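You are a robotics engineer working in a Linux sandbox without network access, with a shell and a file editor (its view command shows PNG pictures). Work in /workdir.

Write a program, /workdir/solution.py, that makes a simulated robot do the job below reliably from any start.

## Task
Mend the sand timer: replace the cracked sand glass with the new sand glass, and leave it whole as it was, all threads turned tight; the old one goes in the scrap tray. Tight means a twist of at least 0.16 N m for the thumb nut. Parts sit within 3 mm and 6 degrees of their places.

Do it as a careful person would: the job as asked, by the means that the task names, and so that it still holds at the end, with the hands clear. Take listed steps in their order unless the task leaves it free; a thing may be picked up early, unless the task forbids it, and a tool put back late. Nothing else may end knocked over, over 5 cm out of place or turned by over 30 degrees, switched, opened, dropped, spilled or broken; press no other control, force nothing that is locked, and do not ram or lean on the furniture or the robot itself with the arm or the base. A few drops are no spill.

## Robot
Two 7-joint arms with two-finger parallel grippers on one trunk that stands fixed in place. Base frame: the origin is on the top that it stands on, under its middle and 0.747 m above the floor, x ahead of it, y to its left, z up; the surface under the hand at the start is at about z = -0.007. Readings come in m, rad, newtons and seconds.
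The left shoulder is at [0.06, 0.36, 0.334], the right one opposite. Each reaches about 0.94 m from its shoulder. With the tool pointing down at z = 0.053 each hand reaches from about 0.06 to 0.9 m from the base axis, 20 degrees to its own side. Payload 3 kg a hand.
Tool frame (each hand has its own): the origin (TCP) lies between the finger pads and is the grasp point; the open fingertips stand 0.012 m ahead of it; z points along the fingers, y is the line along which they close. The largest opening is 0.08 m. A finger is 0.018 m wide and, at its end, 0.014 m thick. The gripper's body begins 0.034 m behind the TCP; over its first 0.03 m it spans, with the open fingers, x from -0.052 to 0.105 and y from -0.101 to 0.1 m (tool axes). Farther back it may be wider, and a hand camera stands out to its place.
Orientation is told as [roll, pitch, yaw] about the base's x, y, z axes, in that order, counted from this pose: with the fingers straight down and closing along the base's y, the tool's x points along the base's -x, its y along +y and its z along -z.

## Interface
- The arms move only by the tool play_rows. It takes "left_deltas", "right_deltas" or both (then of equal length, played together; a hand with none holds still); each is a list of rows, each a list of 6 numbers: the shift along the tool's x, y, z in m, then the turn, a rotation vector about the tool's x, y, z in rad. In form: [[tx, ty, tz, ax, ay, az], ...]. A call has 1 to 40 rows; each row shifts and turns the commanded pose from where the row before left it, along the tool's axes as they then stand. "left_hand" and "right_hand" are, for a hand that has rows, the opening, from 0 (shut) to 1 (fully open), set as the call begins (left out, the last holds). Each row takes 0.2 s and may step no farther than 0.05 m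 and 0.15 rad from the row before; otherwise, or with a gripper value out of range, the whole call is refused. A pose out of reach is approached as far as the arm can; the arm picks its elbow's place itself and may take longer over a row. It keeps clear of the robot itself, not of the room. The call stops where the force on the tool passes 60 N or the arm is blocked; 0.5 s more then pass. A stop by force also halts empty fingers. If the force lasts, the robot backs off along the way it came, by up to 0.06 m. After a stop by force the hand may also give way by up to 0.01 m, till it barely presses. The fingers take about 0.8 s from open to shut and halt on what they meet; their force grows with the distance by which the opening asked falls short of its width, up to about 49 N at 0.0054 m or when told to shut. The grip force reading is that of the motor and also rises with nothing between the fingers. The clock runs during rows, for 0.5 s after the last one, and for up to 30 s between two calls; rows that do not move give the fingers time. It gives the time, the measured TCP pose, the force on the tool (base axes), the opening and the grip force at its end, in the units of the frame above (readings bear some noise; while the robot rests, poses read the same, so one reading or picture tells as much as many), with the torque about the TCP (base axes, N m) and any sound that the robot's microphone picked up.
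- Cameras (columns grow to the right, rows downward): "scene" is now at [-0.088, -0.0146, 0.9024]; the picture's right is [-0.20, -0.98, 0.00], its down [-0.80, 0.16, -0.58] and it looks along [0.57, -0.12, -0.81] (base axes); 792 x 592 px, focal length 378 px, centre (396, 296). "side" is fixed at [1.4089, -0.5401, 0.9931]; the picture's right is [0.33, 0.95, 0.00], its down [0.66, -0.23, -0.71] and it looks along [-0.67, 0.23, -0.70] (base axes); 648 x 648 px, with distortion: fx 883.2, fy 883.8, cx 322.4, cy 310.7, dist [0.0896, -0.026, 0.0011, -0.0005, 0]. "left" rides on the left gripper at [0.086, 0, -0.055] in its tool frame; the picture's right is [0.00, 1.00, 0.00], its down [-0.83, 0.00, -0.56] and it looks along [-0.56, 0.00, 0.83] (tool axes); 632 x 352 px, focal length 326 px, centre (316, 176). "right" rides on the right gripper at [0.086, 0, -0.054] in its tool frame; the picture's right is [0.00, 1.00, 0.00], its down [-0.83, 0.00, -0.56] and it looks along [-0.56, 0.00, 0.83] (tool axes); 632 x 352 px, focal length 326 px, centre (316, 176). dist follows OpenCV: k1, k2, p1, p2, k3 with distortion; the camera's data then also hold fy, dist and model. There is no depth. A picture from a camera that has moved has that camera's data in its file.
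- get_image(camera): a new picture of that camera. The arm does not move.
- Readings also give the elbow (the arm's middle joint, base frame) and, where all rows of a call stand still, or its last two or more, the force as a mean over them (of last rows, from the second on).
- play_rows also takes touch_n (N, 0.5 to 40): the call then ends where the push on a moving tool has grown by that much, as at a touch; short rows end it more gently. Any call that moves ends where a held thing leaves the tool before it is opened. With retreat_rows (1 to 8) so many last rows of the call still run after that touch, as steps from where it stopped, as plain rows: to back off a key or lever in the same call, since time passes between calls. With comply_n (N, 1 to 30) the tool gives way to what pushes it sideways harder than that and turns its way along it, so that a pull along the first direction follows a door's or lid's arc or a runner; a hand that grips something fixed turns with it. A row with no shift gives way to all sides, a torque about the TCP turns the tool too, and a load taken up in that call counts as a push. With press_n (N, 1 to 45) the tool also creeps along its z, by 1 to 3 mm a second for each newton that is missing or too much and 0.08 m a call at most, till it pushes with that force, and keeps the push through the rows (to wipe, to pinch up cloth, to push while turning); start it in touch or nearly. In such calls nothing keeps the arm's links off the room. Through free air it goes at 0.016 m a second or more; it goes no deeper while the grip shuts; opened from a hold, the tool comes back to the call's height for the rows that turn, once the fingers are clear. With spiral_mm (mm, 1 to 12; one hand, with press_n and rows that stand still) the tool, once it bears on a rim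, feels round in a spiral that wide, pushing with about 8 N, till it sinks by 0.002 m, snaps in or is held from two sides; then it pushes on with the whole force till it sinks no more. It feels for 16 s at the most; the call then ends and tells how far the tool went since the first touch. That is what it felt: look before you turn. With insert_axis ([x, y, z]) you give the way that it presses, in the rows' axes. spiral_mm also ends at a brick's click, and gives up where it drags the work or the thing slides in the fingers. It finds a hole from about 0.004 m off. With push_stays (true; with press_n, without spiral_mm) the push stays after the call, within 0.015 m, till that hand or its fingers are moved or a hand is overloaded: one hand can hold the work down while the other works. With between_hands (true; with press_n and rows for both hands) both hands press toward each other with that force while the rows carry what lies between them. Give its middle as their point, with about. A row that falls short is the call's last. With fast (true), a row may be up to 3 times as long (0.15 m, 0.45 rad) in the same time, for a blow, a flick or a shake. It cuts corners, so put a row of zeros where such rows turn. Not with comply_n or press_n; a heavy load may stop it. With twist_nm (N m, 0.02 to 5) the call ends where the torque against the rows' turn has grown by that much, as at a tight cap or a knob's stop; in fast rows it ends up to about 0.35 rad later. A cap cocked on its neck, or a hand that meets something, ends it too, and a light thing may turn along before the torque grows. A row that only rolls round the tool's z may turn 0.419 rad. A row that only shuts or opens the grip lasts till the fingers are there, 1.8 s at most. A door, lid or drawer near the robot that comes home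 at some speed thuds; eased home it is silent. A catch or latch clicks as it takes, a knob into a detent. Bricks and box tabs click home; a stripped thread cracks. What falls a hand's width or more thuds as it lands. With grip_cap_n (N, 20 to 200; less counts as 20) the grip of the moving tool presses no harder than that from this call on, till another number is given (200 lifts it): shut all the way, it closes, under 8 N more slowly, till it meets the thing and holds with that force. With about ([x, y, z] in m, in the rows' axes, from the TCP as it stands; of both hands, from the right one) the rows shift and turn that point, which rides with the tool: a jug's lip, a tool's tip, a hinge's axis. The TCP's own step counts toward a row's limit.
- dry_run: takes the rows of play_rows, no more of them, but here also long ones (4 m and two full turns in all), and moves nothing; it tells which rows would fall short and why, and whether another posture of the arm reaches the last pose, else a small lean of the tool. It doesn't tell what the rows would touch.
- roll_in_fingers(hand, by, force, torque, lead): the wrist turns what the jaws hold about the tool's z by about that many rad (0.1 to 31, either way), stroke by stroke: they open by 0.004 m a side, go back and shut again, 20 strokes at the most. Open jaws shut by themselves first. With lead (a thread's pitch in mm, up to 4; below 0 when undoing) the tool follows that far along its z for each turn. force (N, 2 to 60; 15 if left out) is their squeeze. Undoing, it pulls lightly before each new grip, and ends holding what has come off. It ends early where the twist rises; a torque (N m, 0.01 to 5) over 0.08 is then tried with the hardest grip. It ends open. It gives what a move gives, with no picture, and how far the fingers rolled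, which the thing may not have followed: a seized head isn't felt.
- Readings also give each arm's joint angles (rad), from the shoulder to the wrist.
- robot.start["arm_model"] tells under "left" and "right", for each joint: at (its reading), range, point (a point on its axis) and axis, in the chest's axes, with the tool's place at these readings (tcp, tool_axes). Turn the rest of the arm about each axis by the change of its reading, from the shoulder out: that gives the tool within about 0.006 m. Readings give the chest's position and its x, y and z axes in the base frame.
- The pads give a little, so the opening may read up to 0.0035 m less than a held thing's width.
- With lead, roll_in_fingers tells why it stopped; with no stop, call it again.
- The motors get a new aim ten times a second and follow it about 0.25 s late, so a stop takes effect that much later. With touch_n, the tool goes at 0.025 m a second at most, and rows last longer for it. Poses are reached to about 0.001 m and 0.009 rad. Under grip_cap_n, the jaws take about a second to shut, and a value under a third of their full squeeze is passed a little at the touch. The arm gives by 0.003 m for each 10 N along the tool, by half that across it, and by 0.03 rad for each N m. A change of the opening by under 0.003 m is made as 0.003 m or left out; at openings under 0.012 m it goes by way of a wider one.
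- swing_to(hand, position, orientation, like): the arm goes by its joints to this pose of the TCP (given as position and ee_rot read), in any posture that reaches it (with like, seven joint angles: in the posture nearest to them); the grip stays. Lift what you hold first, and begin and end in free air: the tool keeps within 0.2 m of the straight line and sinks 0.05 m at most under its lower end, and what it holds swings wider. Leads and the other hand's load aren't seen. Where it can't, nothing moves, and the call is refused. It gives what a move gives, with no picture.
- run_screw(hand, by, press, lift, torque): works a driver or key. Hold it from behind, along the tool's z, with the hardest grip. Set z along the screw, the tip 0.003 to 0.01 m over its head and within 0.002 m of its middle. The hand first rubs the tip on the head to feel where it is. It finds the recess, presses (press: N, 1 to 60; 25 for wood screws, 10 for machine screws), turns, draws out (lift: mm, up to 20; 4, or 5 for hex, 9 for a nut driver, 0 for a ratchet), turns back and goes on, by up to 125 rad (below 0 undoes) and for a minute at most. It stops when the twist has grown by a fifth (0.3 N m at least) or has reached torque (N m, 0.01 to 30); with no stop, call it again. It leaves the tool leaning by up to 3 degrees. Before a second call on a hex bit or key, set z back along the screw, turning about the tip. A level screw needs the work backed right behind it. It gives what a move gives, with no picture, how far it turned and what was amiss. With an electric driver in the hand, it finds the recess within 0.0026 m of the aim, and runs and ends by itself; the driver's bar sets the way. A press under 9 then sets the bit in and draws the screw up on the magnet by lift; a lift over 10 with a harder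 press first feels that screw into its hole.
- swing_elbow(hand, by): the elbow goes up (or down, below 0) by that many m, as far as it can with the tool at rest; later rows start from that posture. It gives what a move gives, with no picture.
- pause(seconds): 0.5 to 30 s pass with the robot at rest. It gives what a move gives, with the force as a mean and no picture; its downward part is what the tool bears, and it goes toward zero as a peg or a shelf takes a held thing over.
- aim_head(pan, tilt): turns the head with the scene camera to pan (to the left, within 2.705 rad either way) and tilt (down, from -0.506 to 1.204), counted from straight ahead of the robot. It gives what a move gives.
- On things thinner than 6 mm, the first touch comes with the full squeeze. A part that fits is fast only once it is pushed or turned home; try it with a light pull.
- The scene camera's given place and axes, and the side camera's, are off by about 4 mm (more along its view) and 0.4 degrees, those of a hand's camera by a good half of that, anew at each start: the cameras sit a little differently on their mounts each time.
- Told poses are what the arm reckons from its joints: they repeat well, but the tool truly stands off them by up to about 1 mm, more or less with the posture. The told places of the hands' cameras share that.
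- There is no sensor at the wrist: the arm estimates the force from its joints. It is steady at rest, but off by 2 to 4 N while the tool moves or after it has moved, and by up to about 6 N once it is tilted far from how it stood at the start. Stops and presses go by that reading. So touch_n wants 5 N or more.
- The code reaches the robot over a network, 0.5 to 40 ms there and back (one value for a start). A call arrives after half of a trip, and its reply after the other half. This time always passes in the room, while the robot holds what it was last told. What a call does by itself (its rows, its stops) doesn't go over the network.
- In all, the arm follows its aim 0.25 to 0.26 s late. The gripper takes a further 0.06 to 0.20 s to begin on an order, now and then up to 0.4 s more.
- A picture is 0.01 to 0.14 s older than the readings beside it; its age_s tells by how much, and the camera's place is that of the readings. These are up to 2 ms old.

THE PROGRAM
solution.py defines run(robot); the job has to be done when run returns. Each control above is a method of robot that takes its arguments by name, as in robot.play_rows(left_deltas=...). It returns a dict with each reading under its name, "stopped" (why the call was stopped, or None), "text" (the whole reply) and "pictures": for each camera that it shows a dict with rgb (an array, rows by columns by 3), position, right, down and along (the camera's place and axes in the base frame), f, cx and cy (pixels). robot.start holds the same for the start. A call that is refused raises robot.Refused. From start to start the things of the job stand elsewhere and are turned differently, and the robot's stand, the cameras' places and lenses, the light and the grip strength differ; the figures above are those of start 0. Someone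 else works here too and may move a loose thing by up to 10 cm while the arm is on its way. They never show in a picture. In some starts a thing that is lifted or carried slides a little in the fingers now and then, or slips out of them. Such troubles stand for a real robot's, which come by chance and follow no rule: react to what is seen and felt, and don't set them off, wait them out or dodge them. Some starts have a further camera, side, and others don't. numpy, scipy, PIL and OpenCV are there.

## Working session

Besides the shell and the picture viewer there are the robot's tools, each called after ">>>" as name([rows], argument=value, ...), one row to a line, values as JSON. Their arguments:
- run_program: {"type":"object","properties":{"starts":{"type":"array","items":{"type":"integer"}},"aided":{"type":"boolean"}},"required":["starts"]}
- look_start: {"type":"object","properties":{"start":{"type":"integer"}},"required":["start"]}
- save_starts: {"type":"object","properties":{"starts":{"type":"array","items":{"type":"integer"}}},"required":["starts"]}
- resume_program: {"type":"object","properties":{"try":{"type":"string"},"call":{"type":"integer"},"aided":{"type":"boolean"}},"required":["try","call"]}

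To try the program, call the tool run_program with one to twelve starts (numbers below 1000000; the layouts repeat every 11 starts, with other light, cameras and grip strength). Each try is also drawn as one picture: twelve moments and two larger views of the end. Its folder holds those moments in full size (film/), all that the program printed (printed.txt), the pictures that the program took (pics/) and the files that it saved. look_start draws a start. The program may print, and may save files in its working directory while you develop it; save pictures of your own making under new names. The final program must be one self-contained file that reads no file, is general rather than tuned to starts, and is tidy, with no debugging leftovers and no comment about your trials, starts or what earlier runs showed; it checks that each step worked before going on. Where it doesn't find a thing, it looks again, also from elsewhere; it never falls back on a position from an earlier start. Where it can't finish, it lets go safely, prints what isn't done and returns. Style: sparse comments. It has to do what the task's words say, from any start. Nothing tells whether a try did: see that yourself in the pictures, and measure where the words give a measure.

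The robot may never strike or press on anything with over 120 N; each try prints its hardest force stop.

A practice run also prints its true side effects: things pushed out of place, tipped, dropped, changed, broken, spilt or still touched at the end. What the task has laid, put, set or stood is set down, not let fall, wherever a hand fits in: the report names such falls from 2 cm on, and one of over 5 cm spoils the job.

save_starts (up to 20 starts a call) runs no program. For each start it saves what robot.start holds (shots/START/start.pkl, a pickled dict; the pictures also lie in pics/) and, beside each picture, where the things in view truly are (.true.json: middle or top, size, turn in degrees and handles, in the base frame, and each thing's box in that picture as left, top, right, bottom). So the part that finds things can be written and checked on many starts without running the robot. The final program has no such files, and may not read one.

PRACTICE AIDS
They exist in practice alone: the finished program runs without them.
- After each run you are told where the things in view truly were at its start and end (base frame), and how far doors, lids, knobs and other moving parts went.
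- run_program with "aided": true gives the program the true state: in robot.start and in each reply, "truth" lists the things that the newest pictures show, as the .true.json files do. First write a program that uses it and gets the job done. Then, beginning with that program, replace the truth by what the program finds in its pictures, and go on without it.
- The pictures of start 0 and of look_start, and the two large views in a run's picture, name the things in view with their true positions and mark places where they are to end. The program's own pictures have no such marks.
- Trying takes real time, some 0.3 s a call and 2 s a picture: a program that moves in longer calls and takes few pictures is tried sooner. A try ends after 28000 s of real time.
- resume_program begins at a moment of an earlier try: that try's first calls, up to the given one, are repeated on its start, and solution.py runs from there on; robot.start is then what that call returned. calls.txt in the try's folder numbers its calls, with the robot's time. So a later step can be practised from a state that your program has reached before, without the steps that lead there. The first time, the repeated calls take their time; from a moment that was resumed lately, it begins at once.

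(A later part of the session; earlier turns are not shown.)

>>> run_program(starts=[67,68,69,70,71,72,73,74,75,76,77], aided=true)

```text
start 67: the program ran to its end; ended at 2899 s after 1792 calls; force stops 0; side effects: timer top was dropped, not set down; timer nut0 was dropped, not set down; picture: runs/053_start67/film.png
truly, at the start (base frame, m): timer frame middle [0.441, -0.2, 0.083], turned 115.0 degrees; new sand glass middle [0.322, -0.063, 0.064], turned 76.0 degrees; top plate middle [0.441, -0.2, 0.161], turned 115.0 degrees; thumb nut middle [0.401, -0.219, 0.168], turned 115.0 degrees; thumb nut middle [0.478, -0.225, 0.168], turned 115.0 degrees; thumb nut middle [0.445, -0.155, 0.168], turned 115.0 degrees; cracked sand glass middle [0.441, -0.2, 0.086], turned 115.0 degrees; scrap tray top [0.67, -0.399, 0.002], turned 137.0 degrees; scrap tray middle [0.67, -0.399, 0.013], turned 137.0 degrees; spares board middle [0.309, 0.012, 0.005], turned 127.0 degrees
truly, at the end (base frame, m): timer frame middle [0.441, -0.2, 0.083], turned 116.0 degrees; new sand glass middle [0.441, -0.2, 0.086], turned 73.0 degrees; top plate middle [0.441, -0.201, 0.161], turned -4.0 degrees; thumb nut middle [0.4, -0.22, 0.168], turned 20.0 degrees; thumb nut middle [0.478, -0.226, 0.168], turned 70.0 degrees; thumb nut middle [0.444, -0.156, 0.168], turned 59.0 degrees; cracked sand glass middle [0.67, -0.399, 0.06], turned 122.0 degrees; scrap tray top [0.67, -0.399, 0.002], turned 137.0 degrees
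third s96 e0.6 t0/0 r159 z11; third s90 e1.5 t0/0 r341 z11; third s93 e1.4 t0/0 r341 z11; top p s82 e1.1 t0/0 r203 z14; cup s1.04 e1.4 t0/0 r88 z6; cup s1.05 e1.1 t0/0 r385 z6; cup s1.12 e1.0 t0/0 r385 z6; crack s49 e1.1 t90/90 r153 z24; crack s54 e1.0 t90/90 r193 z24; crack s52 e1.2 t90/90 r193 z24; crack s51 e2.0 t179/180 r187 z59; crack s53 e1.5 t179/180 r187 z59; new g s58 e0.7 t0/0 r178 z67; cup s1.13 e1.2 t0/0 r185 z6; cup s1.07 e1.2 t0/0 r386 z6; cup s1.11 e0.9 t0/0 r386 z6; top p s83 e0.3 t0/0 r202 z14; M:second thumb nut stands too close to something; secon s93 e0.5 t0/0 r411 z11; secon s91 e0.7 t0/0 r246 z11; secon s92 e0.6 t0/0 r246 z11; third s95 e0.5 t0/0 r465 z11; [] [0.42, 0.4, 0.33]
done 1792 calls 2899.2 s

start 68: the program ran to its end; ended at 2709 s after 1697 calls; force stops 0; side effects: none; picture: runs/053_start68/film.png
truly, at the start (base frame, m): timer frame middle [0.363, 0.07, 0.081], turned 110.0 degrees; new sand glass middle [0.436, 0.281, 0.062], turned -157.0 degrees; top plate middle [0.363, 0.07, 0.159], turned 110.0 degrees; thumb nut middle [0.321, 0.055, 0.166], turned 110.0 degrees; thumb nut middle [0.398, 0.041, 0.166], turned 110.0 degrees; thumb nut middle [0.371, 0.114, 0.166], turned 110.0 degrees; cracked sand glass middle [0.363, 0.07, 0.084], turned 110.0 degrees; scrap tray top [0.39, -0.261, 0.0], turned 54.0 degrees; spares board middle [0.472, 0.321, 0.003], turned 75.0 degrees; scrap tray middle [0.39, -0.261, 0.011], turned 54.0 degrees
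truly, at the end (base frame, m): timer frame middle [0.365, 0.069, 0.081], turned 109.0 degrees; new sand glass middle [0.365, 0.069, 0.084], turned -172.0 degrees; top plate middle [0.366, 0.07, 0.159], turned 109.0 degrees; thumb nut middle [0.323, 0.054, 0.166], turned -4.0 degrees; thumb nut middle [0.399, 0.04, 0.166], turned 49.0 degrees; thumb nut middle [0.373, 0.113, 0.166], turned 55.0 degrees; cracked sand glass middle [0.391, -0.261, 0.058], turned 51.0 degrees; scrap tray top [0.39, -0.261, 0.0], turned 54.0 degrees; polishing cloth middle [0.35, 0.616, 0.023], its own corners [[0.365, 0.6, -0.003], [0.334, 0.709, 0.004], [0.324, 0.558, 0.048], [0.322, 0.499, -0.003]], 19% lying open
first s91 e0.9 t0/0 r45 z176; top p s79 e1.1 t0/0 r181 z13; cup s1.10 e0.7 t0/0 r0 z144; crack s55 e1.4 t90/90 r83 z23; crack s61 e0.8 t179/180 r169 z58; crack s63 e0.9 t179/180 r169 z58; new g s63 e0.6 t0/0 r220 z66; cup s1.13 e1.2 t0/0 r432 z5; top p s79 e0.6 t0/0 r179 z13; first s97 e0.4 t0/0 r284 z10; third s95 e0.6 t0/0 r258 z10; [] [0.32, 0.36, 0.32]
done 1697 calls 2708.6 s

start 69: the program ran to its end; ended at 1899 s after 994 calls; force stops 0; side effects: none; picture: runs/053_start69/film.png
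truly, at the start (base frame, m): timer frame middle [0.544, 0.058, 0.081], turned 61.0 degrees; new sand glass middle [0.501, 0.269, 0.062], turned -107.0 degrees; top plate middle [0.544, 0.058, 0.16], turned 61.0 degrees; thumb nut middle [0.504, 0.079, 0.167], turned 61.0 degrees; thumb nut middle [0.545, 0.013, 0.167], turned 61.0 degrees; thumb nut middle [0.582, 0.081, 0.167], turned 61.0 degrees; cracked sand glass middle [0.544, 0.058, 0.084], turned 61.0 degrees; scrap tray top [0.497, -0.222, 0.0], turned 103.0 degrees; spares board middle [0.509, 0.312, 0.003], turned 89.0 degrees; scrap tray middle [0.497, -0.222, 0.011], turned 103.0 degrees
truly, at the end (base frame, m): timer frame middle [0.562, 0.07, 0.081], turned -65.0 degrees; new sand glass middle [0.501, 0.269, 0.062], turned -107.0 degrees; cork cup middle [0.561, 0.069, 0.141], turned -65.0 degrees; top plate middle [0.311, 0.014, 0.01], turned -79.0 degrees; thumb nut middle [0.44, -0.12, 0.006], turned -15.0 degrees; thumb nut middle [0.42, 0.159, 0.006], turned 45.0 degrees; thumb nut middle [0.5, -0.08, 0.006], turned 79.0 degrees; cracked sand glass middle [0.561, 0.069, 0.084], turned -64.0 degrees; scrap tray top [0.497, -0.222, 0.0], turned 103.0 degrees; polishing cloth middle [0.352, 0.603, 0.023], its own corners [[0.367, 0.587, -0.003], [0.336, 0.697, 0.004], [0.325, 0.545, 0.049], [0.323, 0.487, -0.003]], 19% lying open
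top p s85 e2.0 t179/180 r117 z12; top p s83 e449.6 t179/-1 r566 z3; top p s86 e424.0 t179/-1 r566 z3; top p s86 e1.8 t179/180 r147 z12; top p s81 e2.2 t173/174 r251 z13; top p s80 e1.9 t174/175 r252 z13; top p s79 e2.2 t179/180 r252 z12; top p s82 e1.6 t177/178 r254 z13; top p s82 e2.5 t179/180 r255 z12; ["the cracked glass isn't in the scrap tray", "the new glass isn't in its place", "the top plate isn't in its place", "the first thumb nut isn't felt to be tight", "the second thumb nut isn't felt to be tight", "the third thumb nut isn't felt to be tight"] []
FAILED 994 1898.7 Stuck("the top plate can't be set upright") ~^^^^^^^^^^^^^^^

start 70: the program ran to its end; ended at 2335 s after 1254 calls; force stops 0; side effects: timer top was dropped, not set down; timer nut1 was dropped, not set down; timer nut2 was dropped, not set down; picture: runs/053_start70/film.png
truly, at the start (base frame, m): timer frame middle [0.36, 0.054, 0.083], turned 123.0 degrees; new sand glass middle [0.42, 0.228, 0.064], turned 56.0 degrees; top plate middle [0.36, 0.054, 0.161], turned 123.0 degrees; thumb nut middle [0.322, 0.03, 0.168], turned 123.0 degrees; thumb nut middle [0.4, 0.034, 0.168], turned 123.0 degrees; thumb nut middle [0.357, 0.099, 0.168], turned 123.0 degrees; cracked sand glass middle [0.36, 0.054, 0.086], turned 123.0 degrees; scrap tray top [0.413, -0.284, 0.002], turned 112.0 degrees; scrap tray middle [0.413, -0.284, 0.013], turned 112.0 degrees; spares board middle [0.439, 0.283, 0.005], turned 97.0 degrees
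truly, at the end (base frame, m): timer frame middle [0.377, 0.059, 0.083], turned 66.0 degrees; new sand glass middle [0.42, 0.228, 0.064], turned 56.0 degrees; cork cup middle [0.377, 0.06, 0.143], turned 66.0 degrees; top plate middle [0.538, -0.193, 0.012], turned 18.0 degrees; thumb nut middle [0.541, -0.34, 0.008], turned -36.0 degrees; thumb nut middle [0.543, -0.077, 0.008], turned 52.0 degrees; thumb nut middle [0.52, -0.219, 0.008], turned -123.0 degrees; cracked sand glass middle [0.377, 0.06, 0.086], turned 66.0 degrees; scrap tray top [0.412, -0.286, 0.002], turned 112.0 degrees
first s91 e408.2 t176/-1 r369 z2; first s69 e1.4 t88/90 r211 z12; first s75 e1.2 t89/90 r211 z12; first s90 e1.3 t0/0 r200 z10; first s95 e0.8 t0/0 r200 z10; secon s79 e2.1 t0/0 r69 z10; secon s86 e1.2 t0/0 r163 z10; secon s94 e0.6 t0/0 r163 z10; third s76 e1.7 t89/90 r27 z172; third s92 e1.8 t0/0 r208 z10; third s96 e1.4 t0/0 r208 z10; top p s82 e1.6 t172/172 r294 z14; top p s81 e1.3 t172/173 r295 z14; top p s82 e1.9 t172/173 r294 z14; top p s82 e1.9 t173/173 r294 z14; top p s81 e1.8 t173/173 r294 z14; top p s81 e1.7 t173/173 r294 z14; top p s80 e1.4 t173/173 r294 z14; top p s80 e1.3 t173/173 r294 z14; top p s81 e1.4 t173/173 r293 z14; ["the cracked glass isn't in the scrap tray", "the new glass isn't in its place", "the top plate isn't in its place", "the first thumb nut isn't felt to be tight", "the second thumb nut isn't felt to be tight", "the third thumb nut isn't felt to be tight"] []
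FAILED 1254 2335.4 Stuck("the top plate can't be set upright") ~^^^^^^^^^^^^^^^

start 71: the program ran to its end; ended at 1404 s after 853 calls; force stops 0; side effects: timer cracked was dropped, not set down; picture: runs/053_start71/film.png
truly, at the start (base frame, m): timer frame middle [0.472, -0.207, 0.081], turned 170.0 degrees; new sand glass middle [0.343, 0.012, 0.061], turned 110.0 degrees; top plate middle [0.472, -0.207, 0.159], turned 170.0 degrees; thumb nut middle [0.465, -0.252, 0.166], turned 170.0 degrees; thumb nut middle [0.514, -0.191, 0.166], turned 170.0 degrees; thumb nut middle [0.437, -0.178, 0.166], turned 170.0 degrees; cracked sand glass middle [0.472, -0.207, 0.083], turned 170.0 degrees; scrap tray top [0.754, -0.347, -0.001], turned 108.0 degrees; timer leaflet middle [0.278, -0.292, 0.128], turned 137.0 degrees; spares board middle [0.354, 0.063, 0.002], turned 112.0 degrees
truly, at the end (base frame, m): timer frame middle [0.479, -0.203, 0.081], turned 147.0 degrees; new sand glass middle [0.343, 0.012, 0.061], turned 110.0 degrees; cork cup middle [0.641, -0.415, 0.001], turned -179.0 degrees; top plate middle [0.721, -0.199, 0.008], turned -163.0 degrees; thumb nut middle [0.681, -0.098, 0.005], turned -32.0 degrees; thumb nut middle [0.662, -0.5, 0.005], turned -130.0 degrees; thumb nut middle [0.721, -0.459, 0.005], turned -23.0 degrees; cracked sand glass middle [0.364, -0.209, 0.019], turned 49.0 degrees; scrap tray top [0.754, -0.347, -0.001], turned 108.0 degrees
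secon s62 e1.5 t87/90 r103 z12; secon s58 e0.9 t91/90 r195 z12; secon s76 e1.0 t90/90 r195 z12; secon s85 e1.1 t0/0 r229 z10; secon s92 e1.3 t0/0 r229 z10; top p s76 e0.2 t0/0 r0 z164; cup s1.06 e1.1 t0/0 r2 z145; crack s44 e1.1 t91/90 r114 z24; ["the cracked glass isn't in the scrap tray", "the new glass isn't in its place", "the cup isn't in its place", "the top plate isn't in its place", "the first thumb nut isn't felt to be tight", "the second thumb nut isn't felt to be tight", "the third thumb nut isn't felt to be tight"] []
FAILED 853 1403.7 Stuck("the cracked glass can't be reached as it lies") ~^^^^^^^^^^^^^^^

start 72: the program ran to its end; ended at 1292 s after 669 calls; force stops 0; side effects: none; picture: runs/053_start72/film.png
truly, at the start (base frame, m): timer frame middle [0.425, -0.062, 0.077], turned 112.0 degrees; new sand glass middle [0.54, 0.219, 0.058], turned 4.0 degrees; top plate middle [0.425, -0.062, 0.155], turned 112.0 degrees; thumb nut middle [0.383, -0.079, 0.162], turned 112.0 degrees; thumb nut middle [0.46, -0.089, 0.162], turned 112.0 degrees; thumb nut middle [0.431, -0.017, 0.162], turned 112.0 degrees; cracked sand glass middle [0.425, -0.062, 0.08], turned 112.0 degrees; scrap tray top [0.502, -0.276, -0.004], turned 67.0 degrees; scrap tray middle [0.502, -0.276, 0.007], turned 67.0 degrees
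truly, at the end (base frame, m): timer frame middle [0.421, -0.058, 0.077], turned 141.0 degrees; new sand glass middle [0.54, 0.219, 0.058], turned 4.0 degrees; top plate middle [0.42, -0.059, 0.155], turned 141.0 degrees; thumb nut middle [0.393, -0.094, 0.163], turned -100.0 degrees; thumb nut middle [0.451, -0.213, 0.008], turned 107.0 degrees; thumb nut middle [0.405, -0.017, 0.163], turned -99.0 degrees; cracked sand glass middle [0.421, -0.059, 0.08], turned 141.0 degrees; scrap tray top [0.493, -0.277, -0.004], turned 63.0 degrees; polishing cloth middle [0.359, 0.565, 0.019], its own corners [[0.374, 0.549, -0.007], [0.343, 0.658, 0.0], [0.332, 0.507, 0.044], [0.33, 0.448, -0.007]], 19% lying open
first s57 e6.8 t174/131 r160 z17; first s56 e6.4 t170/131 r150 z16; first s57 e6.2 t173/131 r150 z16; first s59 e4.0 t106/131 r150 z16; first s59 e6.1 t171/131 r152 z16; first s59 e5.7 t99/131 r153 z16; first s58 e5.6 t102/131 r153 z16; first s53 e3.5 t99/131 r155 z16; first s52 e2.6 t87/131 r155 z16; first s56 e6.4 t174/131 r155 z16; first s55 e5.9 t173/131 r156 z16; ["the cracked glass isn't in the scrap tray", "the new glass isn't in its place", "the first thumb nut isn't felt to be tight", "the second thumb nut isn't felt to be tight", "the third thumb nut isn't felt to be tight"] []
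FAILED 669 1292.0 Stuck("the first thumb nut can't be set upright") ~^^^^^^^^^^^^^^^

start 73: the program ran to its end; ended at 868 s after 555 calls; force stops 0; side effects: none; picture: runs/053_start73/film.png
truly, at the start (base frame, m): timer frame middle [0.499, 0.13, 0.081], turned 133.0 degrees; new sand glass middle [0.411, 0.318, 0.061], turned -158.0 degrees; top plate middle [0.498, 0.13, 0.159], turned 133.0 degrees; thumb nut middle [0.466, 0.099, 0.166], turned 133.0 degrees; thumb nut middle [0.542, 0.117, 0.166], turned 133.0 degrees; thumb nut middle [0.488, 0.174, 0.166], turned 133.0 degrees; cracked sand glass middle [0.499, 0.13, 0.083], turned 133.0 degrees; scrap tray top [0.49, -0.223, -0.001], turned 104.0 degrees; scrap tray middle [0.49, -0.223, 0.01], turned 104.0 degrees; spares board middle [0.439, 0.363, 0.002], turned 88.0 degrees
truly, at the end (base frame, m): timer frame middle [0.494, 0.127, 0.081], turned 47.0 degrees; new sand glass middle [0.411, 0.318, 0.061], turned -158.0 degrees; top plate middle [0.494, 0.127, 0.159], turned 47.0 degrees; thumb nut middle [0.442, 0.178, 0.007], turned 29.0 degrees; thumb nut middle [0.579, -0.102, 0.005], turned -120.0 degrees; thumb nut middle [0.501, 0.519, 0.005], turned -52.0 degrees; cracked sand glass middle [0.495, 0.127, 0.083], turned 47.0 degrees; scrap tray top [0.49, -0.223, -0.001], turned 104.0 degrees; polishing cloth middle [0.337, 0.627, 0.023], its own corners [[0.352, 0.612, -0.004], [0.319, 0.721, 0.004], [0.312, 0.569, 0.048], [0.311, 0.51, -0.004]], 19% lying open
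third s75 e0.9 t89/90 r72 z12; ["the cracked glass isn't in the scrap tray", "the new glass isn't in its place", "the first thumb nut isn't felt to be tight", "the second thumb nut isn't felt to be tight", "the third thumb nut isn't felt to be tight"] []
FAILED 555 867.6 Stuck("the third thumb nut can't be reached as it lies") ~^^^^^^^^^^^^^^^

start 74: the program ran to its end; ended at 2732 s after 1497 calls; force stops 0; side effects: none; picture: runs/053_start74/film.png
truly, at the start (base frame, m): timer frame middle [0.498, -0.215, 0.075], turned 59.0 degrees; new sand glass middle [0.362, -0.012, 0.056], turned -26.0 degrees; top plate middle [0.498, -0.215, 0.154], turned 59.0 degrees; thumb nut middle [0.459, -0.192, 0.161], turned 59.0 degrees; thumb nut middle [0.497, -0.26, 0.161], turned 59.0 degrees; thumb nut middle [0.537, -0.193, 0.161], turned 59.0 degrees; cracked sand glass middle [0.498, -0.215, 0.078], turned 59.0 degrees; scrap tray top [0.661, -0.448, -0.006], turned 126.0 degrees; timer leaflet middle [0.249, -0.305, 0.123], turned 130.0 degrees; spares board middle [0.33, 0.028, -0.003], turned 119.0 degrees
truly, at the end (base frame, m): timer frame middle [0.497, -0.225, 0.075], turned 19.0 degrees; new sand glass middle [0.362, -0.012, 0.056], turned -26.0 degrees; top plate middle [0.497, -0.225, 0.154], turned 19.0 degrees; thumb nut middle [0.639, -0.259, 0.002], turned -124.0 degrees; thumb nut middle [0.467, -0.259, 0.161], turned 140.0 degrees; thumb nut middle [0.72, -0.239, 0.0], turned -119.0 degrees; cracked sand glass middle [0.497, -0.225, 0.078], turned 19.0 degrees; scrap tray top [0.661, -0.448, -0.006], turned 126.0 degrees
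first s72 e1.5 t90/90 r103 z11; first s64 e1.1 t89/90 r188 z11; first s78 e1.2 t90/90 r188 z11; first s87 e1.3 t0/0 r230 z9; first s95 e1.4 t0/0 r230 z9; secon s76 e1.2 t89/90 r112 z11; secon s62 e1.4 t92/90 r187 z11; secon s82 e1.2 t89/90 r187 z11; secon s66 e0.8 t91/90 r144 z11; secon s77 e1.0 t89/90 r144 z11; M:second thumb nut slipped out of the fingers; secon s80 e0.7 t90/90 r154 z11; secon s67 e1.0 t89/90 r145 z11; secon s79 e1.0 t89/90 r145 z11; secon s63 e0.6 t90/90 r145 z11; secon s80 e0.8 t90/90 r145 z11; secon s64 e1.7 t88/90 r144 z11; secon s81 e1.3 t90/90 r144 z11; secon s65 e0.8 t89/90 r145 z11; secon s79 e1.2 t89/90 r145 z11; secon s65 e1.5 t89/90 r144 z11; secon s80 e1.3 t89/90 r144 z11; secon s66 e1.4 t89/90 r144 z11; secon s77 e1.7 t89/90 r144 z11; M:second thumb nut slipped out of the fingers; secon s1.02 e2.0 t179/180 r163 z9; secon s67 e1.6 t89/90 r190 z11; secon s83 e1.4 t89/90 r190 z11; secon s66 e1.0 t88/90 r146 z11; secon s83 e1.1 t90/90 r146 z11; secon s65 e1.6 t89/90 r145 z11; secon s81 e1.1 t90/90 r145 z11; secon s66 e1.0 t88/90 r145 z11; secon s81 e0.6 t89/90 r145 z11; M:second thumb nut slipped out of the fingers; secon s1.02 e1.6 t179/180 r184 z9; secon s71 e1.1 t89/90 r186 z11; secon s83 e1.3 t89/90 r186 z11; secon s66 e1.0 t88/90 r145 z11; secon s84 e0.8 t89/90 r145 z11; secon s63 e0.8 t89/90 r145 z11; secon s81 e0.6 t90/90 r145 z11; secon s64 e1.2 t88/90 r145 z11; secon s81 e0.7 t90/90 r145 z11; secon s68 e0.8 t89/90 r145 z11; secon s83 e0.8 t89/90 r145 z11; secon s65 e0.7 t90/90 r146 z11; secon s82 e1.0 t89/90 r146 z11; secon s65 e1.0 t89/90 r145 z11; secon s84 e0.9 t89/90 r145 z11; secon s66 e1.4 t89/90 r145 z11; secon s82 e1.2 t89/90 r145 z11; ["the cracked glass isn't in the scrap tray", "the new glass isn't in its place", "the first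 thumb nut isn't felt to be tight", "the second thumb nut isn't felt to be tight", "the third thumb nut isn't felt to be tight"] []
FAILED 1497 2731.9 Stuck("the second thumb nut can't be set upright") ~^^^^^^^^^^^^^^^

start 75: the program ran to its end; ended at 1679 s after 885 calls; force stops 1, the hardest at 60 N; side effects: timer top on the floor; picture: runs/053_start75/film.png
truly, at the start (base frame, m): timer frame middle [0.448, -0.053, 0.076], turned 48.0 degrees; new sand glass middle [0.372, 0.283, 0.057], turned 81.0 degrees; top plate middle [0.448, -0.053, 0.154], turned 48.0 degrees; thumb nut middle [0.415, -0.023, 0.161], turned 48.0 degrees; thumb nut middle [0.439, -0.097, 0.161], turned 48.0 degrees; thumb nut middle [0.491, -0.039, 0.161], turned 48.0 degrees; cracked sand glass middle [0.448, -0.053, 0.079], turned 48.0 degrees; scrap tray top [0.516, -0.245, -0.005], turned 63.0 degrees; scrap tray middle [0.516, -0.245, 0.006], turned 63.0 degrees
truly, at the end (base frame, m): 
first s87 e0.4 t0/0 r145 z10; secon s93 e0.8 t0/0 r45 z176; top p s84 e0.7 t179/180 r145 z13; top p s82 e590.5 t179/-1 r451 z9; top p s81 e596.0 t179/-1 r451 z9; top p s31 e452.5 t1/-1 r451 z9; top p s34 e452.5 t0/-1 r451 z9; ["the cracked glass isn't in the scrap tray", "the new glass isn't in its place", "the top plate isn't in its place", "the first thumb nut isn't felt to be tight", "the second thumb nut isn't felt to be tight", "the third thumb nut isn't felt to be tight"] []
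FAILED 885 1678.8 Stuck('the top plate is nowhere to be seen') ~^^^^^^^^^^^^^^^

start 76: the program ran to its end; ended at 1232 s after 689 calls; force stops 0; side effects: timer top on the floor; picture: runs/053_start76/film.png
truly, at the start (base frame, m): timer frame middle [0.503, 0.062, 0.079], turned 133.0 degrees; new sand glass middle [0.433, 0.357, 0.06], turned 76.0 degrees; top plate middle [0.503, 0.062, 0.157], turned 133.0 degrees; thumb nut middle [0.47, 0.031, 0.164], turned 133.0 degrees; thumb nut middle [0.546, 0.049, 0.164], turned 133.0 degrees; thumb nut middle [0.493, 0.106, 0.164], turned 133.0 degrees; cracked sand glass middle [0.503, 0.062, 0.082], turned 133.0 degrees; scrap tray top [0.514, -0.151, -0.002], turned 130.0 degrees; scrap tray middle [0.514, -0.151, 0.009], turned 130.0 degrees; timer leaflet middle [0.207, 0.016, 0.127], turned 95.0 degrees
truly, at the end (base frame, m): timer frame middle [0.497, 0.074, 0.079], turned 171.0 degrees; new sand glass middle [0.433, 0.357, 0.06], turned 76.0 degrees; cork cup middle [0.479, -0.046, 0.0], turned -175.0 degrees; top plate middle [0.919, 0.324, -0.733], turned 66.0 degrees; thumb nut middle [0.38, -0.38, 0.004], turned -59.0 degrees; thumb nut middle [0.521, -0.28, 0.004], turned -42.0 degrees; thumb nut middle [0.501, -0.32, 0.004], turned -79.0 degrees; cracked sand glass middle [0.366, 0.071, 0.018], turned -99.0 degrees; scrap tray top [0.514, -0.153, -0.002], turned 130.0 degrees
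top p s27 e905.2 t1/180 r491 z-726; top p s14 e891.9 t179/180 r491 z-726; top p s37 e904.6 t0/180 r490 z-726; ["the cracked glass isn't in the scrap tray", "the new glass isn't in its place", "the top plate isn't in its place", "the first thumb nut isn't felt to be tight", "the second thumb nut isn't felt to be tight", "the third thumb nut isn't felt to be tight"] []
FAILED 689 1231.8 Stuck('the top plate is nowhere to be seen') ~^^^^^^^^^^^^^^^

start 77: the program ran to its end; ended at 3312 s after 1754 calls; force stops 0; side effects: timer nut0 was dropped, not set down; timer top was dropped, not set down; timer nut1 was dropped, not set down; picture: runs/053_start77/film.png
truly, at the start (base frame, m): timer frame middle [0.501, -0.276, 0.078], turned 107.0 degrees; new sand glass middle [0.351, 0.006, 0.059], turned 42.0 degrees; top plate middle [0.501, -0.276, 0.157], turned 107.0 degrees; thumb nut middle [0.458, -0.289, 0.164], turned 107.0 degrees; thumb nut middle [0.534, -0.306, 0.164], turned 107.0 degrees; thumb nut middle [0.511, -0.232, 0.164], turned 107.0 degrees; cracked sand glass middle [0.501, -0.276, 0.081], turned 107.0 degrees; scrap tray top [0.726, -0.397, -0.003], turned 141.0 degrees; timer leaflet middle [0.331, -0.377, 0.126], turned 131.0 degrees
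truly, at the end (base frame, m): timer frame middle [0.5, -0.281, 0.078], turned 133.0 degrees; new sand glass middle [0.5, -0.281, 0.081], turned -44.0 degrees; cork cup middle [0.5, -0.281, 0.138], turned 130.0 degrees; top plate middle [0.362, -0.185, 0.006], turned 163.0 degrees; thumb nut middle [0.501, -0.059, 0.003], turned -75.0 degrees; thumb nut middle [0.48, -0.019, 0.003], turned -102.0 degrees; thumb nut middle [0.721, -0.258, 0.003], turned -49.0 degrees; cracked sand glass middle [0.736, -0.404, 0.055], turned -164.0 degrees; scrap tray top [0.735, -0.404, -0.003], turned 143.0 degrees
first s76 e1.7 t89/90 r84 z11; first s70 e1.0 t88/90 r191 z11; first s81 e0.8 t89/90 r191 z11; first s87 e1.1 t0/0 r228 z9; first s98 e1.1 t0/0 r228 z9; third s89 e1.0 t89/90 r232 z11; third s66 e0.9 t90/90 r313 z11; third s82 e0.8 t90/90 r313 z11; third s92 e0.9 t0/0 r204 z9; third s96 e1.5 t0/0 r204 z9; top p s79 e1.6 t0/0 r116 z12; top p s79 e2.0 t0/0 r348 z12; top p s81 e1.6 t0/0 r348 z12; cup s1.06 e1.1 t1/0 r0 z144; crack s52 e1.4 t90/90 r140 z23; crack s57 e2.6 t89/90 r209 z22; crack s56 e2.3 t90/90 r209 z22; crack s58 e1.8 t179/0 r222 z57; crack s60 e1.7 t179/0 r222 z57; new g s68 e1.7 t0/0 r323 z65; cup s1.11 e0.9 t0/0 r297 z5; top p s87 e1.8 t179/180 r207 z12; top p s84 e1.1 t179/180 r196 z12; top p s84 e397.8 t179/-1 r573 z6; top p s85 e1.5 t179/180 r206 z12; top p s86 e1.7 t179/180 r200 z12; top p s82 e0.9 t179/180 r172 z12; top p s83 e1.5 t179/180 r171 z12; top p s81 e403.5 t179/-1 r573 z6; top p s82 e1.5 t176/177 r171 z13; ["the top plate isn't in its place", "the first thumb nut isn't felt to be tight", "the second thumb nut isn't felt to be tight", "the third thumb nut isn't felt to be tight"] []
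FAILED 1754 3312.0 Stuck("the top plate can't be set upright") ~^^^^^^^^^^^^^^^
```

```bash
cd /workdir; wc -l src/*.py; cat mk.sh; cat /tmp/mc.txt | tail -60
```

```text
   46 src/a_head.py
  123 src/b_shapes.py
  212 src/c_view.py
  115 src/d_bench.py
  242 src/e_arm.py
  499 src/f_job.py
  279 src/g_nuts.py
  253 src/h_fallen.py
   95 src/i_main.py
 1864 total
#!/bin/bash
cd /workdir; cat src/[a-z]_*.py "$@" > solution.py; python -m py_compile solution.py && wc -l solution.py
0: 0/5r. 0/18r. 90/19r. 90/14rr. 180/17rr. | 0/9r. 0/21r. 180/15rr. | 90/24rr. 90/23rr. 90/22rr. 68/18r. | 90/5rr. 90/8r. 90/14r. 68/10r. (223s)
1: 0/6r. 0/4r. 90/2r. 90/10r. 180/9rr. | 0/7r. 0/9r. 180/5rr. | 90/9rr. 90/2X 90/7rr. 68/4rr. | 90/6~lrl. 90/16rr. 90/23r. 68/2r. (271s)
2: 0/15r. 0/17r. 90/17r. 90/9r. 180/1rr. | 0/10r. 0/15r. 180/12rr. | 90/3X 90/5rr. 90/7r. 68/7r. | 90/5ll. 90/3r. 90/9rr. 68/2ll. (80s)
3: 0/2r. 0/21r. 90/20rr. 90/23r. 180/19rr. | 0/13r. 0/19r. 180/4rr. | 90/6rr. 90/15rr. 90/5rr. 68/13r. | 90/13l. 90/22ll. 90/6ll. 68/10l. (57s)
4: 0/2r. 0/16r. 90/5r. 90/8r. 180/19rr. | 0/12r. 0/16r. 180/13rr. | 90/2~l. 90/10ll. 90/16rr. 68/16r. | 90/13r. 90/10r. 90/2ll. 68/6r. (52s)
5: 0/16X 0/12r. 90/20X 90/13~r. 180/22rr. | 0/7r. 0/22r. 180/9rr. | 90/21rr. 90/14r. 90/7~r. 68/19r. | 90/11rr. 90/24rr. 90/21r. 68/6r. (101s)
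6: 0/3r. 0/10r. 90/10rr. 90/18rr. 180/16rr. | 0/12r. 0/1r. 180/0rr. | 90/9r. 90/1r. 90/9r. 68/19r. | 90/19rr. 90/2rr. 90/23rr. 68/21rr. (94s)
7: 0/14l. 0/4r. 90/9rr. 90/24r. 180/17rr. | 0/22r. 0/2r. 180/2rr. | 90/23rr. 90/9rr. 90/7r. 68/5r. | 90/0ll. 90/0~ll. 90/13l. 68/2l. (45s)
8: 0/17r. 0/22r. 90/24r. 90/24r. 180/1rr. | 0/2r. 0/24r. 180/0rr. | 90/22rr. 90/19rrr. 90/24r. 68/17r. | 90/14r. 90/3r. 90/24r. 68/21r. (123s)
9: 0/16r. 0/0l. 90/14r. 90/18ll. 180/24rr. | 0/19r. 0/7r. 180/0ll. | 90/13rr. 90/15r. 90/10~l. 68/14r. | 90/22rr. 90/16r. 90/8rr. 68/22l. (77s)
10: 0/24r. 0/21r. 90/10r. 90/9r. 180/16rr. | 0/22r. 0/6r. 180/19rr. | 90/16r. 90/7r. 90/12r. 68/7rr. | 90/1rr. 90/21l. 90/1rr. 68/19rl. (52s)
```

```bash
cd /workdir; cat src/a_head.py src/b_shapes.py
```

```text
"""Replace the cracked glass of a sand timer with the new one and screw the timer together again."""
import math
from collections import namedtuple
from operator import itemgetter

import cv2
import numpy as np
from scipy import ndimage
from scipy.optimize import least_squares
from scipy.spatial import cKDTree
from scipy.spatial.transform import Rotation

TURN = 2 * math.pi
UP = np.array([0.0, 0.0, 1.0])
FLAT = np.array([1.0, 1.0, 0.0])
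FIRST = itemgetter(0)


class Trouble(Exception):
    """A step went wrong and may be tried again."""


class Dropped(Exception):
    """The held part has left the fingers."""


class Stuck(Exception):
    """The job can't go on."""


def turn_z(angle):
    return Rotation.from_rotvec([0, 0, angle]).as_matrix()


def turn_y(angle):
    return Rotation.from_rotvec([0, angle, 0]).as_matrix()


def unit(v):
    return v / (np.linalg.norm(v, axis=-1, keepdims=True) + 1e-12)


def wrap(angle, period=TURN):
    return (angle + period / 2) % period - period / 2


# ---------------------------------------------------------------- shapes

# A turned solid: its profile runs from the foot up as (radius, height); one point alone is a ring.
# A profile of (x, y, z) points is a wire.
Solid = namedtuple("Solid", "profile at opaque drawn")


def solid(profile_mm, at=(0, 0, 0), opaque=True):
    return Solid(np.array(profile_mm, float) / 1000, np.array(at, float), opaque, True)


def blind(solids):
    """The same solids as things that only hide others."""
    return [s._replace(drawn=False) for s in solids]


def moved(solids, by):
    return [s._replace(at=s.at + by) for s in solids]


POSTS = [0.045 * np.array([math.cos(k * TURN / 3), math.sin(k * TURN / 3), 0]) for k in range(3)]
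SEAT_Z, CUP_Z, PLATE_Z, NUT_Z, STUD_Z = 0.030, 0.139, 0.151, 0.161, 0.171
NUT_H, CUP_H, PLATE_H, GLASS_H = 0.020, 0.011, 0.026, 0.116

NUT = [solid([(3, 0), (11.5, 0), (11.5, 16), (8, 20), (0, 20)])]
CUP = [solid([(16.2, 0), (24.2, 0), (24.2, 11), (0, 11)])]
DISC = [solid([(0, 0), (55.8, 0), (57.8, 2), (57.8, 8), (55.8, 10), (0, 10)]),
        solid([(12.9, 10), (12.9, 24.7), (11.6, 26), (0, 26)])]
HOLES = [solid([(3.6, 10)], p, False) for p in POSTS]
PLATE = DISC + HOLES
STUDS = [solid([(2.6, 151), (2.6, 171), (0, 171)], p) for p in POSTS]
BASE = [solid([(0, 16), (58, 16), (58, 28), (56, 30), (0, 30)]),
        solid([(24, 30), (24, 37), (16.2, 37)])]
FRAME = BASE + STUDS + [solid([(6.8, 30), (6.8, 34), (5.1, 38), (5.1, 143), (6.8, 147), (6.8, 151), (0, 151)], p)
                        for p in POSTS]
BULB = [(14.8, 10), (17.5, 14), (21.6, 19), (23, 24), (23.2, 29), (22.9, 34), (20.9, 40), (16.4, 47), (7.9, 54),
        (3.3, 58)]
GLASS = [solid([(14.8, 2)] + BULB + [(r, 116 - z) for r, z in BULB[-2::-1]] + [(14.8, 114), (13, 116), (0, 116)],
               opaque=False)]
SAND = [solid([(22.3, 31)], opaque=False)] + blind([solid([(13.5, 1), (13.5, 10), (17, 15), (20.5, 21), (22, 32)])])
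TRAY = [solid([(math.copysign(43, math.cos(a)) + 12 * math.cos(a), math.copysign(73, math.sin(a)) + 12 * math.sin(a), 30)
               for a in np.radians([q + d for q in range(0, 360, 90) for d in (1, 45, 89)] + [1])], opaque=False)]
BOARD = [solid([(100, 130, 14), (-100, 130, 14), (-100, -130, 14), (100, -130, 14), (100, 130, 14)], opaque=False)]


def ring(radius, z=0.0, count=24):
    a = np.linspace(0, TURN, count, endpoint=False)
    return np.c_[radius * np.cos(a), radius * np.sin(a), np.full(count, z)]


def patch(xs, ys, z):
    return np.array([(x, y, z) for x in xs for y in ys])


def surface(solids, step=0.006):
    points = []
    for s in solids:
        for start, end in zip(s.profile[:-1], s.profile[1:]):
            for x in np.linspace(start, end, 2 + int(np.linalg.norm(end - start) / step)):
                points.append(s.at + (ring(*x, 4 + int(TURN * x[0] / step)) if len(x) == 2 else x[None]))
    return np.concatenate(points)


def outline(solids, eye, step):
    """Points and tangents of the creases and silhouettes that are seen from eye."""
    points, tangents = [], []

    def add_line(start, end):
        count = max(1, int(np.linalg.norm(np.cross(end - start, unit(eye - start))) / step))
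        points.append(start + np.outer((np.arange(count) + 0.5) / count, end - start))
        tangents.append(np.tile(unit(end - start), (count, 1)))

    for s in solids:
        if not s.drawn:
            continue
        if s.profile.shape[1] == 3:
            for start, end in zip(s.profile[:-1], s.profile[1:]):
                add_line(s.at + start, s.at + end)
            continue
        r, z = s.profile.T
        e = eye - s.at
        rho, phi = math.hypot(e[0], e[1]) + 1e-9, math.atan2(e[1], e[0])
        normal = unit(np.c_[np.diff(z), -np.diff(r)])
        level = normal[:, 1] * (e[2] - z[:-1]) - normal[:, 0] * r[:-1]
        for k in np.flatnonzero(r > 0):
            a = np.linspace(-math.pi, math.pi, max(12, int(TURN * r[k] / step)), endpoint=False)
            front = [normal[j, 0] * rho * np.cos(a) + level[j] > 0 for j in (k - 1, k) if 0 <= j < len(normal)]
            if len(front) == 2 and normal[k - 1] @ normal[k] > 0.85:
                a = a[front[0] != front[1]]
            elif front and s.opaque:
                a = a[front[0] | front[-1]]
            c, n = np.cos(a + phi), np.sin(a + phi)
            points.append(s.at + np.c_[r[k] * c, r[k] * n, np.full(len(a), z[k])])
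            tangents.append(np.c_[-n, c, 0 * a])
        for j in np.flatnonzero(np.abs(level) < np.abs(normal[:, 0]) * rho):
            half = math.acos(-level[j] / (normal[j, 0] * rho))
            for a in (phi - half, phi + half):
                add_line(*(s.at + np.c_[r[j:j + 2] * math.cos(a), r[j:j + 2] * math.sin(a), z[j:j + 2]]))
    points, tangents = np.concatenate(points), np.concatenate(tangents)
    seen = ~hidden(points, solids, eye)
    return points[seen], tangents[seen]


def hidden(points, solids, eye):
    """Which points lie behind the opaque solids, each taken as a stack of slightly smaller drums."""
    ray = eye - points
    ray[np.abs(ray[:, 2]) < 1e-9, 2] = 1e-9
    flat = (ray[:, :2] ** 2).sum(1) + 1e-12
    out = np.zeros(len(points), bool)
    for s in solids:
        if not s.opaque:
            continue
        q = points - s.at
        nearest = -(q[:, :2] * ray[:, :2]).sum(1) / flat
        for (r0, z0), (r1, z1) in zip(s.profile[:-1], s.profile[1:]):
            if z1 - z0 > 0.001:
                t0, t1 = (z0 + 3e-4 - q[:, 2]) / ray[:, 2], (z1 - 3e-4 - q[:, 2]) / ray[:, 2]
                low, high = np.maximum(np.minimum(t0, t1), 0), np.minimum(np.maximum(t0, t1), 1)
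                at = q[:, :2] + ray[:, :2] * np.clip(nearest, low, high)[:, None]
                out |= (low < high) & (np.hypot(*at.T) < min(r0, r1) - 3e-4)
    return out
```

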